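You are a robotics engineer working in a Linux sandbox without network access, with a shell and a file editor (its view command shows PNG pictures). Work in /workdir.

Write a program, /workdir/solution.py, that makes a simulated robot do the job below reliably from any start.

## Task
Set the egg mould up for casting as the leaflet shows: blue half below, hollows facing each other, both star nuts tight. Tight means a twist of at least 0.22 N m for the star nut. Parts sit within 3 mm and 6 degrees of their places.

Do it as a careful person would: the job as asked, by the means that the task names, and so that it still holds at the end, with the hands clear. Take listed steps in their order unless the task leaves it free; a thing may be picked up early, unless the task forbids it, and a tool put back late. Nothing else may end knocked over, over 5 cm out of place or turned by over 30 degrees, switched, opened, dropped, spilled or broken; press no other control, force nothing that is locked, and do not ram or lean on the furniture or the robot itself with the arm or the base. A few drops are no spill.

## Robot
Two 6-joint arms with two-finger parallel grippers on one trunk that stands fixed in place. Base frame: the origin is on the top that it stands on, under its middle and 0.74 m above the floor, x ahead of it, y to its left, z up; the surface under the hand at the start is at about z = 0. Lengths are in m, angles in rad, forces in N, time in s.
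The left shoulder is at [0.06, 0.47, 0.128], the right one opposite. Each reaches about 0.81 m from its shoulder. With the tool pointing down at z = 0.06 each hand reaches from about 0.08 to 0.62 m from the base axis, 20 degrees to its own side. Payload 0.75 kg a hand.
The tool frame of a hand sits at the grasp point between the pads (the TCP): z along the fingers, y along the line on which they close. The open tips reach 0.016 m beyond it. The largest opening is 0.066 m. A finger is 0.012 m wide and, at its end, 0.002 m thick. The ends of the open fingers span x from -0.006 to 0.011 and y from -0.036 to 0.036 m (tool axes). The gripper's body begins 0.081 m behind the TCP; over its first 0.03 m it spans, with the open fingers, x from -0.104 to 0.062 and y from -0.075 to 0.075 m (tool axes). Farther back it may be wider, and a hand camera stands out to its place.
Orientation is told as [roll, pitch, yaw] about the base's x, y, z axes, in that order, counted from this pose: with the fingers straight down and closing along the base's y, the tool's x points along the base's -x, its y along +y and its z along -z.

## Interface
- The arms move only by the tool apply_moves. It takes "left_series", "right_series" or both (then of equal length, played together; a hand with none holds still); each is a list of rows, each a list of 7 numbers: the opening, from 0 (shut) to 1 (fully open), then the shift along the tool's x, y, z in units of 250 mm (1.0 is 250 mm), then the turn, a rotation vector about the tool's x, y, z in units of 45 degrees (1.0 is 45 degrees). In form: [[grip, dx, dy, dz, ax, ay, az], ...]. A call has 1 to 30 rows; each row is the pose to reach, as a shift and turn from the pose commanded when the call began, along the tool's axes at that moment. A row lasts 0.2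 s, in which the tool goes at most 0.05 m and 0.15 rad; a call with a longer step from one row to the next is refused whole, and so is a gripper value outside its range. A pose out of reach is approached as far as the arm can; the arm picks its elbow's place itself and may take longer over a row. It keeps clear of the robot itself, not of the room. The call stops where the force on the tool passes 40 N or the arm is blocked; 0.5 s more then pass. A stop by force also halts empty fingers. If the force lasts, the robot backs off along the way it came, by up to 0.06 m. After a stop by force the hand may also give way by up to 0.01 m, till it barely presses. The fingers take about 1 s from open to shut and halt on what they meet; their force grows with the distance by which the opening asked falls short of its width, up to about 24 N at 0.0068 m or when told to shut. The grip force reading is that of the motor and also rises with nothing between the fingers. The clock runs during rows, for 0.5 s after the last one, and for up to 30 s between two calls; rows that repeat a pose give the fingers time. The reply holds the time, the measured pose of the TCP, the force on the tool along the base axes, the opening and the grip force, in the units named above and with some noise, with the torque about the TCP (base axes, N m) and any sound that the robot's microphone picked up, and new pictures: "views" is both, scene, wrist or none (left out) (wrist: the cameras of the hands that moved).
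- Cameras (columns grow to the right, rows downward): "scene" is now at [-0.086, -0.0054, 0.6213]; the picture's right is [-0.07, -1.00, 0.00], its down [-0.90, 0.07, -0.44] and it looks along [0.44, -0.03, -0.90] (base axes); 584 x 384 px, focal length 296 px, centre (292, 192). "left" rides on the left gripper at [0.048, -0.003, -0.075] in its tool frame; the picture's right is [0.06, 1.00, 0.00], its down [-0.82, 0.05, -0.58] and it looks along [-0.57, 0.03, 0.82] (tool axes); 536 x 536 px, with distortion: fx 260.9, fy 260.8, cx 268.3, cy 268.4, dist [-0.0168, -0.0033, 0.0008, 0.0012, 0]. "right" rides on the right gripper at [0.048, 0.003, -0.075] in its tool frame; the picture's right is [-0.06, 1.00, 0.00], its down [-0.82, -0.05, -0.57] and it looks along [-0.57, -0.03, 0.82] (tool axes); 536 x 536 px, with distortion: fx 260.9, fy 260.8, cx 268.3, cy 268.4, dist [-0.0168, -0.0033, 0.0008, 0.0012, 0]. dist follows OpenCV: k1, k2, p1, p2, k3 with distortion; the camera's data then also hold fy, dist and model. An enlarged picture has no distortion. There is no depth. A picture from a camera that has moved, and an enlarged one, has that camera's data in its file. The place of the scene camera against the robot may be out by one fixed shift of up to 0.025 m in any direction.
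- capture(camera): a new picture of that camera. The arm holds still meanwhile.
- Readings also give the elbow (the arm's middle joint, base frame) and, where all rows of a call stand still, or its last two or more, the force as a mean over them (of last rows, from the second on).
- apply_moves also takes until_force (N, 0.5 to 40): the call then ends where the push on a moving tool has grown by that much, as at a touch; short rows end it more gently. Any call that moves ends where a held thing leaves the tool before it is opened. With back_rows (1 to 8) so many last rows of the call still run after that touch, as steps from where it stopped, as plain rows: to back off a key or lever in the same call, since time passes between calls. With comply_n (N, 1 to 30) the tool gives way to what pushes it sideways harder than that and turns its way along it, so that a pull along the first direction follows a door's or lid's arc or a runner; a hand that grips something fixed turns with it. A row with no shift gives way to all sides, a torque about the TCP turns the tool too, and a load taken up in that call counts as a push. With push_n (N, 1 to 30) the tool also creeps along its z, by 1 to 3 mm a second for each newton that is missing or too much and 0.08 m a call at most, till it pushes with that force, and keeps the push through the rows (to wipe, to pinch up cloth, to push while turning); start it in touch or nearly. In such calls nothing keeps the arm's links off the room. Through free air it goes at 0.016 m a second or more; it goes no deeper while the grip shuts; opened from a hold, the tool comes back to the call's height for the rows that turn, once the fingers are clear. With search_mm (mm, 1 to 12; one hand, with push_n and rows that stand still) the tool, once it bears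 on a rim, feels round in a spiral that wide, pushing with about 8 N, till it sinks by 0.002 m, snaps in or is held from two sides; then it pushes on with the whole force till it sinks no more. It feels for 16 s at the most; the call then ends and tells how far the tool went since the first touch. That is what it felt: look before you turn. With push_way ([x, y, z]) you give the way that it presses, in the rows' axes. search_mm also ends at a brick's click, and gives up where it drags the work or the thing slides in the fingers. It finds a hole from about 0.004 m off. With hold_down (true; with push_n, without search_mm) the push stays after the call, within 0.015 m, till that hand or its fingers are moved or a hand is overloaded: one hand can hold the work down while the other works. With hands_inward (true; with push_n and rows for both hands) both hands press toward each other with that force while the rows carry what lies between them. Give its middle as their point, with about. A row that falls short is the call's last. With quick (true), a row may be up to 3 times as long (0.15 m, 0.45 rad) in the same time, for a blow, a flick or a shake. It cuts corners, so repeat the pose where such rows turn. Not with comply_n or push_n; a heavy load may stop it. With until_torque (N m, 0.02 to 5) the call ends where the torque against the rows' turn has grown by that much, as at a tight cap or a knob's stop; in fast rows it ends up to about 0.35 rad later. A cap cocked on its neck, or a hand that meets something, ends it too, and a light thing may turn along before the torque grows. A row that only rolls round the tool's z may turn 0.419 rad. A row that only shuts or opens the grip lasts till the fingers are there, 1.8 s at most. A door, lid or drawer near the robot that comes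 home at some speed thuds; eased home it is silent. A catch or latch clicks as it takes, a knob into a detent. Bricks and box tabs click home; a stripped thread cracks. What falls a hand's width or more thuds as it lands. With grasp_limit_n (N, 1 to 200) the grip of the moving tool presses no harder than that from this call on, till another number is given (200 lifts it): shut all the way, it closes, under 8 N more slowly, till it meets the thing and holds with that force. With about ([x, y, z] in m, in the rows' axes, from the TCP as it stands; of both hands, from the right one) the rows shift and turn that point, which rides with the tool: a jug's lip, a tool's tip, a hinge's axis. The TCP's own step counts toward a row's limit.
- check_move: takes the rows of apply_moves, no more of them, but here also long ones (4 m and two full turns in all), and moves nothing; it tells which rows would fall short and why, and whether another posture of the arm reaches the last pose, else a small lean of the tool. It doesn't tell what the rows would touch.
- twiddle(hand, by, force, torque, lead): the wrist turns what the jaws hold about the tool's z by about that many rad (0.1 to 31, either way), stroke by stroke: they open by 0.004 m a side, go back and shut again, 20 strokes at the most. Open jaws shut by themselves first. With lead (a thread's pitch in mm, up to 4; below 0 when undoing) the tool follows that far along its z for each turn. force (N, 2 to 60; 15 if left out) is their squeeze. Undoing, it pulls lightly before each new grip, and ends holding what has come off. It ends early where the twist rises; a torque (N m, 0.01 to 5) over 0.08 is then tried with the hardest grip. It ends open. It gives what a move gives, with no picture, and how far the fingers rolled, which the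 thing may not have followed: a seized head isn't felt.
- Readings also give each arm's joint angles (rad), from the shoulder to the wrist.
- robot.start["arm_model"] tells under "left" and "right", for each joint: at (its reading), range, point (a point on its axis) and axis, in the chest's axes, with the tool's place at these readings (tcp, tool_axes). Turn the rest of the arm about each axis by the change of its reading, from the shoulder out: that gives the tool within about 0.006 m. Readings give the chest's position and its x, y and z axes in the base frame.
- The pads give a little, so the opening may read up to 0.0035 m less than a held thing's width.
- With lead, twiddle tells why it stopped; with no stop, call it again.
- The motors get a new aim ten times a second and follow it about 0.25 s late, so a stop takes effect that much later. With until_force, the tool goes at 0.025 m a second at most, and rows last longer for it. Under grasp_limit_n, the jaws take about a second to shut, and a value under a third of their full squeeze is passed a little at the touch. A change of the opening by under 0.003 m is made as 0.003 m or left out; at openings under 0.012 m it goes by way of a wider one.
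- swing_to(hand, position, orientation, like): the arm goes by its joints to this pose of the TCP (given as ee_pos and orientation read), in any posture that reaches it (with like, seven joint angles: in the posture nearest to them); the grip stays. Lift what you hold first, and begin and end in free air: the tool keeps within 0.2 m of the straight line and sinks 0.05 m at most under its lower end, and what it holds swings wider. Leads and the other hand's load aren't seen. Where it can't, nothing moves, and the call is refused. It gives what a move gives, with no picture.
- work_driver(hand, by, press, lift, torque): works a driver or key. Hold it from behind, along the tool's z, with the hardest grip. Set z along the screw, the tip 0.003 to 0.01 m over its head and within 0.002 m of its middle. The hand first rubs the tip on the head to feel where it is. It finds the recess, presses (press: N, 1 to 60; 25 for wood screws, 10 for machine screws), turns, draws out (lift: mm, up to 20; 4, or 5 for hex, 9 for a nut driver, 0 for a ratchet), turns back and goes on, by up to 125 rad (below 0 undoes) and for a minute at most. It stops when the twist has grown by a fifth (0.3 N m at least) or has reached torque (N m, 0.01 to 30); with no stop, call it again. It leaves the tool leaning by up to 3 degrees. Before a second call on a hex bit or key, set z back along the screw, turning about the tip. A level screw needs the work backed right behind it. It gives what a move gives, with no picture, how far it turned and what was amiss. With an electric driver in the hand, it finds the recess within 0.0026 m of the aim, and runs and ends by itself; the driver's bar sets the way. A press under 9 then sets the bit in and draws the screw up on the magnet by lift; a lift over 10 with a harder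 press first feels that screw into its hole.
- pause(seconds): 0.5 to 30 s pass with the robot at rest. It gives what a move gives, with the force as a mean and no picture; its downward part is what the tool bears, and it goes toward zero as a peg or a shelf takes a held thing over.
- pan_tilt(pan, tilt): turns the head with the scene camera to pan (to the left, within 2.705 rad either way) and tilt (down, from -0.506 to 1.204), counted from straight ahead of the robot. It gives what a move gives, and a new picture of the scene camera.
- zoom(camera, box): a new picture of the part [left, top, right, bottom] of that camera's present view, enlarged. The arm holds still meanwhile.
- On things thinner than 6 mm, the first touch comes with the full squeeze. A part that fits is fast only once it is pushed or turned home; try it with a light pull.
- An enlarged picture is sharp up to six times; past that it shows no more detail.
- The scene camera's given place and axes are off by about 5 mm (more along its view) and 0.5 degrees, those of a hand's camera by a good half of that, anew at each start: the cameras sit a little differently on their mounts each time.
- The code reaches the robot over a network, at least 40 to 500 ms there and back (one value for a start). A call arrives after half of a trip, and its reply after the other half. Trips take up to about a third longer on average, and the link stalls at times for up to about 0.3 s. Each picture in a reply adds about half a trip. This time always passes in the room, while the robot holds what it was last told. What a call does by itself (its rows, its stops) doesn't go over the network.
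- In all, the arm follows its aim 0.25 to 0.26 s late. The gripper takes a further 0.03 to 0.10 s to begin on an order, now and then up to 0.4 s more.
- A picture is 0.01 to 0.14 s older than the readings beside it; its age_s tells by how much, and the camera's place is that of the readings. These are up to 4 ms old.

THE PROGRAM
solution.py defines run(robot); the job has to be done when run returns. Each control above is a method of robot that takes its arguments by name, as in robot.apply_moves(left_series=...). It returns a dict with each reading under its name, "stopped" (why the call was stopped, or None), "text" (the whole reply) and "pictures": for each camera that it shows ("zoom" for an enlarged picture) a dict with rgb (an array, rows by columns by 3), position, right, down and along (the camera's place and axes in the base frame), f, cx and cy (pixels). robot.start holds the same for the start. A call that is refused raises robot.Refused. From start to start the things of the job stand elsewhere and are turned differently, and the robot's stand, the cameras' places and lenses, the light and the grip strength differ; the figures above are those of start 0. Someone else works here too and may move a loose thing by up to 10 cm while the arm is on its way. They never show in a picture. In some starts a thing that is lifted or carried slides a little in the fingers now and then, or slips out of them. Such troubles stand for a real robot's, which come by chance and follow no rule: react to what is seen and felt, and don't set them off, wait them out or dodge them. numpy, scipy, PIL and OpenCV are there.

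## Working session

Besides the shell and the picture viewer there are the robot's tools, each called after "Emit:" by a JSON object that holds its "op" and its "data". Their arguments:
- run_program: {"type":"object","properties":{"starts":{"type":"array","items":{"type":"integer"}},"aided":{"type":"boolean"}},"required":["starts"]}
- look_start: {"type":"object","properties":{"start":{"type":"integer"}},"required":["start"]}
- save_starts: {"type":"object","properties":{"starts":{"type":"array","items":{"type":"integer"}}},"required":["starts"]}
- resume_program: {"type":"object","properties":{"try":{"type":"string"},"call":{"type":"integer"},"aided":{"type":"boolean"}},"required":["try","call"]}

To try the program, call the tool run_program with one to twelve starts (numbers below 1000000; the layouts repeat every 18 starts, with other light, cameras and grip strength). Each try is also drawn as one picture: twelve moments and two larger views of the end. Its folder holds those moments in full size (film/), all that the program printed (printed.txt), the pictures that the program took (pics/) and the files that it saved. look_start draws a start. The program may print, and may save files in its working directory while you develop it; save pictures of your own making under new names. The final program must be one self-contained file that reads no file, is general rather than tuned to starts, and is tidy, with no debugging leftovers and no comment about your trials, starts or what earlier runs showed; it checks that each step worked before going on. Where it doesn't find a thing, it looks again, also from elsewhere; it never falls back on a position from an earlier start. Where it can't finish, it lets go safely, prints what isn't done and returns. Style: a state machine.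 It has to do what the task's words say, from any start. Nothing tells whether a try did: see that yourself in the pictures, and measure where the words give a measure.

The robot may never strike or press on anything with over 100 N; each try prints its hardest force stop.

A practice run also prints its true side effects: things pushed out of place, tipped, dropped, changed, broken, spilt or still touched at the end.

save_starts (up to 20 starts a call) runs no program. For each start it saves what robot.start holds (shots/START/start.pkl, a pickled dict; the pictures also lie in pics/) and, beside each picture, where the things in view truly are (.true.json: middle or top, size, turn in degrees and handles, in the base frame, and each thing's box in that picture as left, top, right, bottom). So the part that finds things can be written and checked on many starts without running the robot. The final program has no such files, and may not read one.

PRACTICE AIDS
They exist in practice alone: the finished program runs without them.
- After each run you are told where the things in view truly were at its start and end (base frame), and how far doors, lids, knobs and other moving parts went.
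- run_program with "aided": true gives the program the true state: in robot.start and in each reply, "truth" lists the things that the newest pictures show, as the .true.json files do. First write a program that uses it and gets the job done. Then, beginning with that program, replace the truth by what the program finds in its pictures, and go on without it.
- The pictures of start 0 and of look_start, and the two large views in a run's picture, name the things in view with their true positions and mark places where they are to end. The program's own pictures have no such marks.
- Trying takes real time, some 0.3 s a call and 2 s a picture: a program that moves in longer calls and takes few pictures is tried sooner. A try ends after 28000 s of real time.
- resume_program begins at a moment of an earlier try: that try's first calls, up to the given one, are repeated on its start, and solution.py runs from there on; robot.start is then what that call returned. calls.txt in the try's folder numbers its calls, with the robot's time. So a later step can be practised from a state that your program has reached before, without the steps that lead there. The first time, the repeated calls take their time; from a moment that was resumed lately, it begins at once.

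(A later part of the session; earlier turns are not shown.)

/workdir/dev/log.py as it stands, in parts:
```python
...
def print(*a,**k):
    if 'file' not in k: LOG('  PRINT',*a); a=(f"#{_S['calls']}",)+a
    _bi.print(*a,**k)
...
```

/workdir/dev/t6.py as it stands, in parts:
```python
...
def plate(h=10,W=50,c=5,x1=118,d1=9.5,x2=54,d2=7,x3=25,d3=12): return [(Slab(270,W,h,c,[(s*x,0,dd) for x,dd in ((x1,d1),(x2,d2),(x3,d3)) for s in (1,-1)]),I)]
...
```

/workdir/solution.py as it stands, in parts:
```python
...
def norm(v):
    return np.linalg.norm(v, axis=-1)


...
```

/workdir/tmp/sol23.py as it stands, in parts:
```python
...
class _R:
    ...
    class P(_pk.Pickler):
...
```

View /workdir/tmp/n225.png

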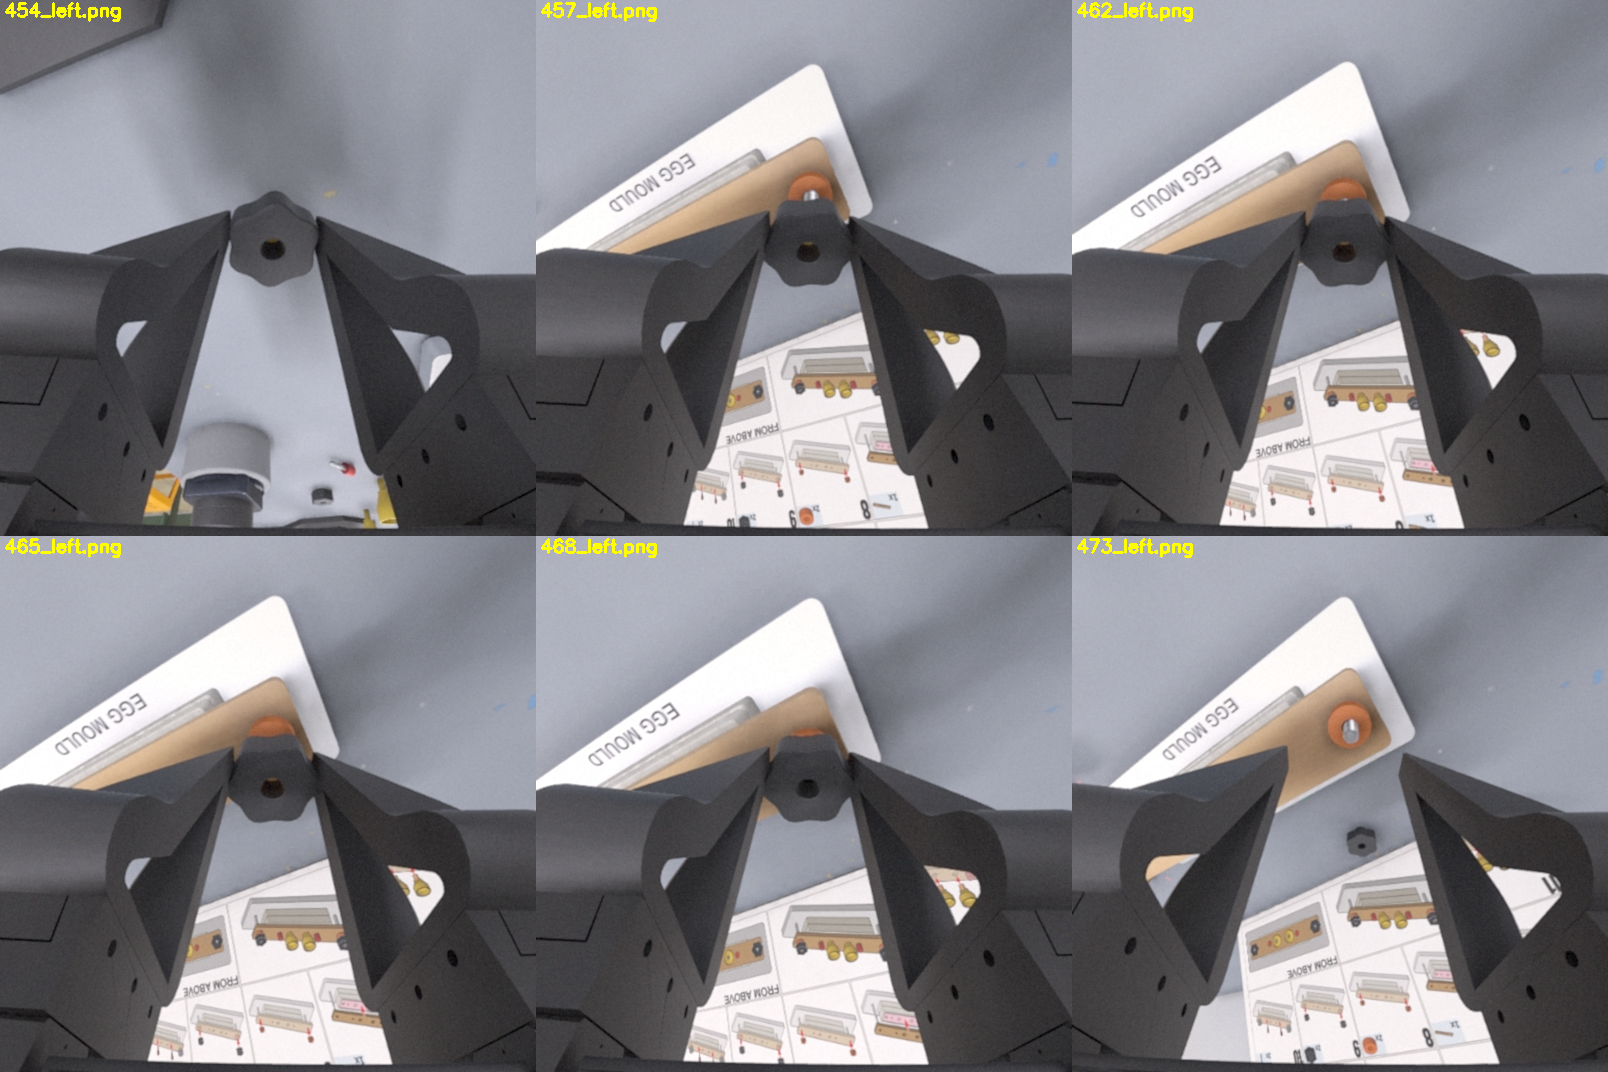

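```bash
cd /workdir && python3 - <<'E'
import numpy as np
# true end positions (mm) from the run's reply: nuts, plate(+yaw), jackets(+yaw), spacers, cores, spouts
D={
216:([(322,106),(321,-130)],[(322,-12,-90),(323,-13,-91),(322,-12,-90)],[(323,106),(321,-129)],[(323,40),(321,-65)],[(323,12),(322,-37)]),
217:([(321,105),(320,-131)],[(321,-14,-90),(321,-14,89),(321,-13,89)],[(321,104),(320,-132)],[(321,39),(320,-66)],[(321,10),(321,-37)]),
219:([(321,105),(317,-131)],[(320,-12,-91),(321,-12,89),(321,-12,-91)],[(322,105),(317,-130)],[(321,41),(319,-65)],[(321,12),(320,-36)]),
220:([(319,104),(325,-132)],[(323,-14,91),(323,-14,-89),(323,-14,-89)],[(318,104),(325,-131)],[(321,39),(324,-67)],[(323,11),(324,-37)]),
221:([(318,105),(323,-131)],[(321,-13,-89),(321,-13,-89),(321,-12,-89)],[(318,105),(323,-130)],[(320,41),(322,-66)],[(321,12),(322,-37)]),
222:([(274,103),(270,-133)],[(272,-14,-91),(273,-15,-91),(272,-15,89)],[(274,103),(270,-132)],[(274,39),(272,-67)],[(273,10),(272,-38)]),
225:([(263,109),(270,-127)],[(267,-9,-88),(267,-9,-88),(266,-10,-88)],[(263,109),(270,-127)],[(266,44),(268,-61)],[(267,16),(268,-32)]),
228:([(321,-1),(302,-236)],[(311,-119,-95),(313,-120,85),(313,-119,-94)],[(321,-2),(303,-236)],[(316,-67),(308,-172)],[(314,-95),(310,-143)]),
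229:([(272,106),(271,-130)],[(271,-12,-90),(272,-13,-90),(272,-12,-90)],[(271,106),(271,-129)],[(271,41),(271,-65)],[(272,12),(271,-36)]),
231:([(323,6),(319,-230)],[(322,-112,89),(322,-113,-91),(322,-112,89)],[(323,5),(319,-229)],[(323,-59),(321,-165)],[(323,-88),(322,-136)]),
232:([(324,4),(315,-232)],[(320,-114,-92),(321,-114,-92),(321,-113,88)],[(324,4),(315,-231)],[(322,-60),(319,-167)],[(322,-89),(320,-137)]),
233:([(314,108),(321,-128)],[(318,-9,-88),(319,-10,-88),(318,-9,-88)],[(314,107),(321,-128)],[(317,43),(320,-62)],[(318,15),(320,-34)])}
for s,(n,L,sp,co,po) in D.items():
    n=np.array(n,float); c=n.mean(0); u=(n[0]-n[1])/np.linalg.norm(n[0]-n[1]); yaw=np.degrees(np.arctan2(u[1],u[0]))
    off=[np.linalg.norm(np.array(p[:2])-c) for p in L]+[np.linalg.norm(np.array(P[i])-c-sg*x*u) for P,x in((sp,118),(co,53),(po,24)) for i,sg in enumerate((1,-1))]
    print(s,'worst offset %.1f mm'%max(off),'worst turn %.1f deg'%max(abs((p[2]-yaw+90)%180-90) for p in L),'base turned %.1f'%(yaw-90))
E
cmp solution.py runs/037_start233/solution.py && echo "solution.py is the file that was run"; grep -c -E "LOG\(|open\(|pickle|truth" solution.py
```

```text
216 worst offset 1.8 mm worst turn 0.8 deg base turned -0.2
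217 worst offset 1.1 mm worst turn 0.8 deg base turned -0.2
219 worst offset 2.2 mm worst turn 0.0 deg base turned -1.0
220 worst offset 1.9 mm worst turn 0.5 deg base turned 1.5
221 worst offset 1.4 mm worst turn 0.2 deg base turned 1.2
222 worst offset 1.5 mm worst turn 0.0 deg base turned -1.0
225 worst offset 1.6 mm worst turn 0.3 deg base turned 1.7
228 worst offset 2.1 mm worst turn 0.6 deg base turned -4.6
229 worst offset 1.1 mm worst turn 0.2 deg base turned -0.2
231 worst offset 1.6 mm worst turn 0.0 deg base turned -1.0
232 worst offset 1.9 mm worst turn 0.2 deg base turned -2.2
233 worst offset 1.8 mm worst turn 0.3 deg base turned 1.7
solution.py is the file that was run
0
```

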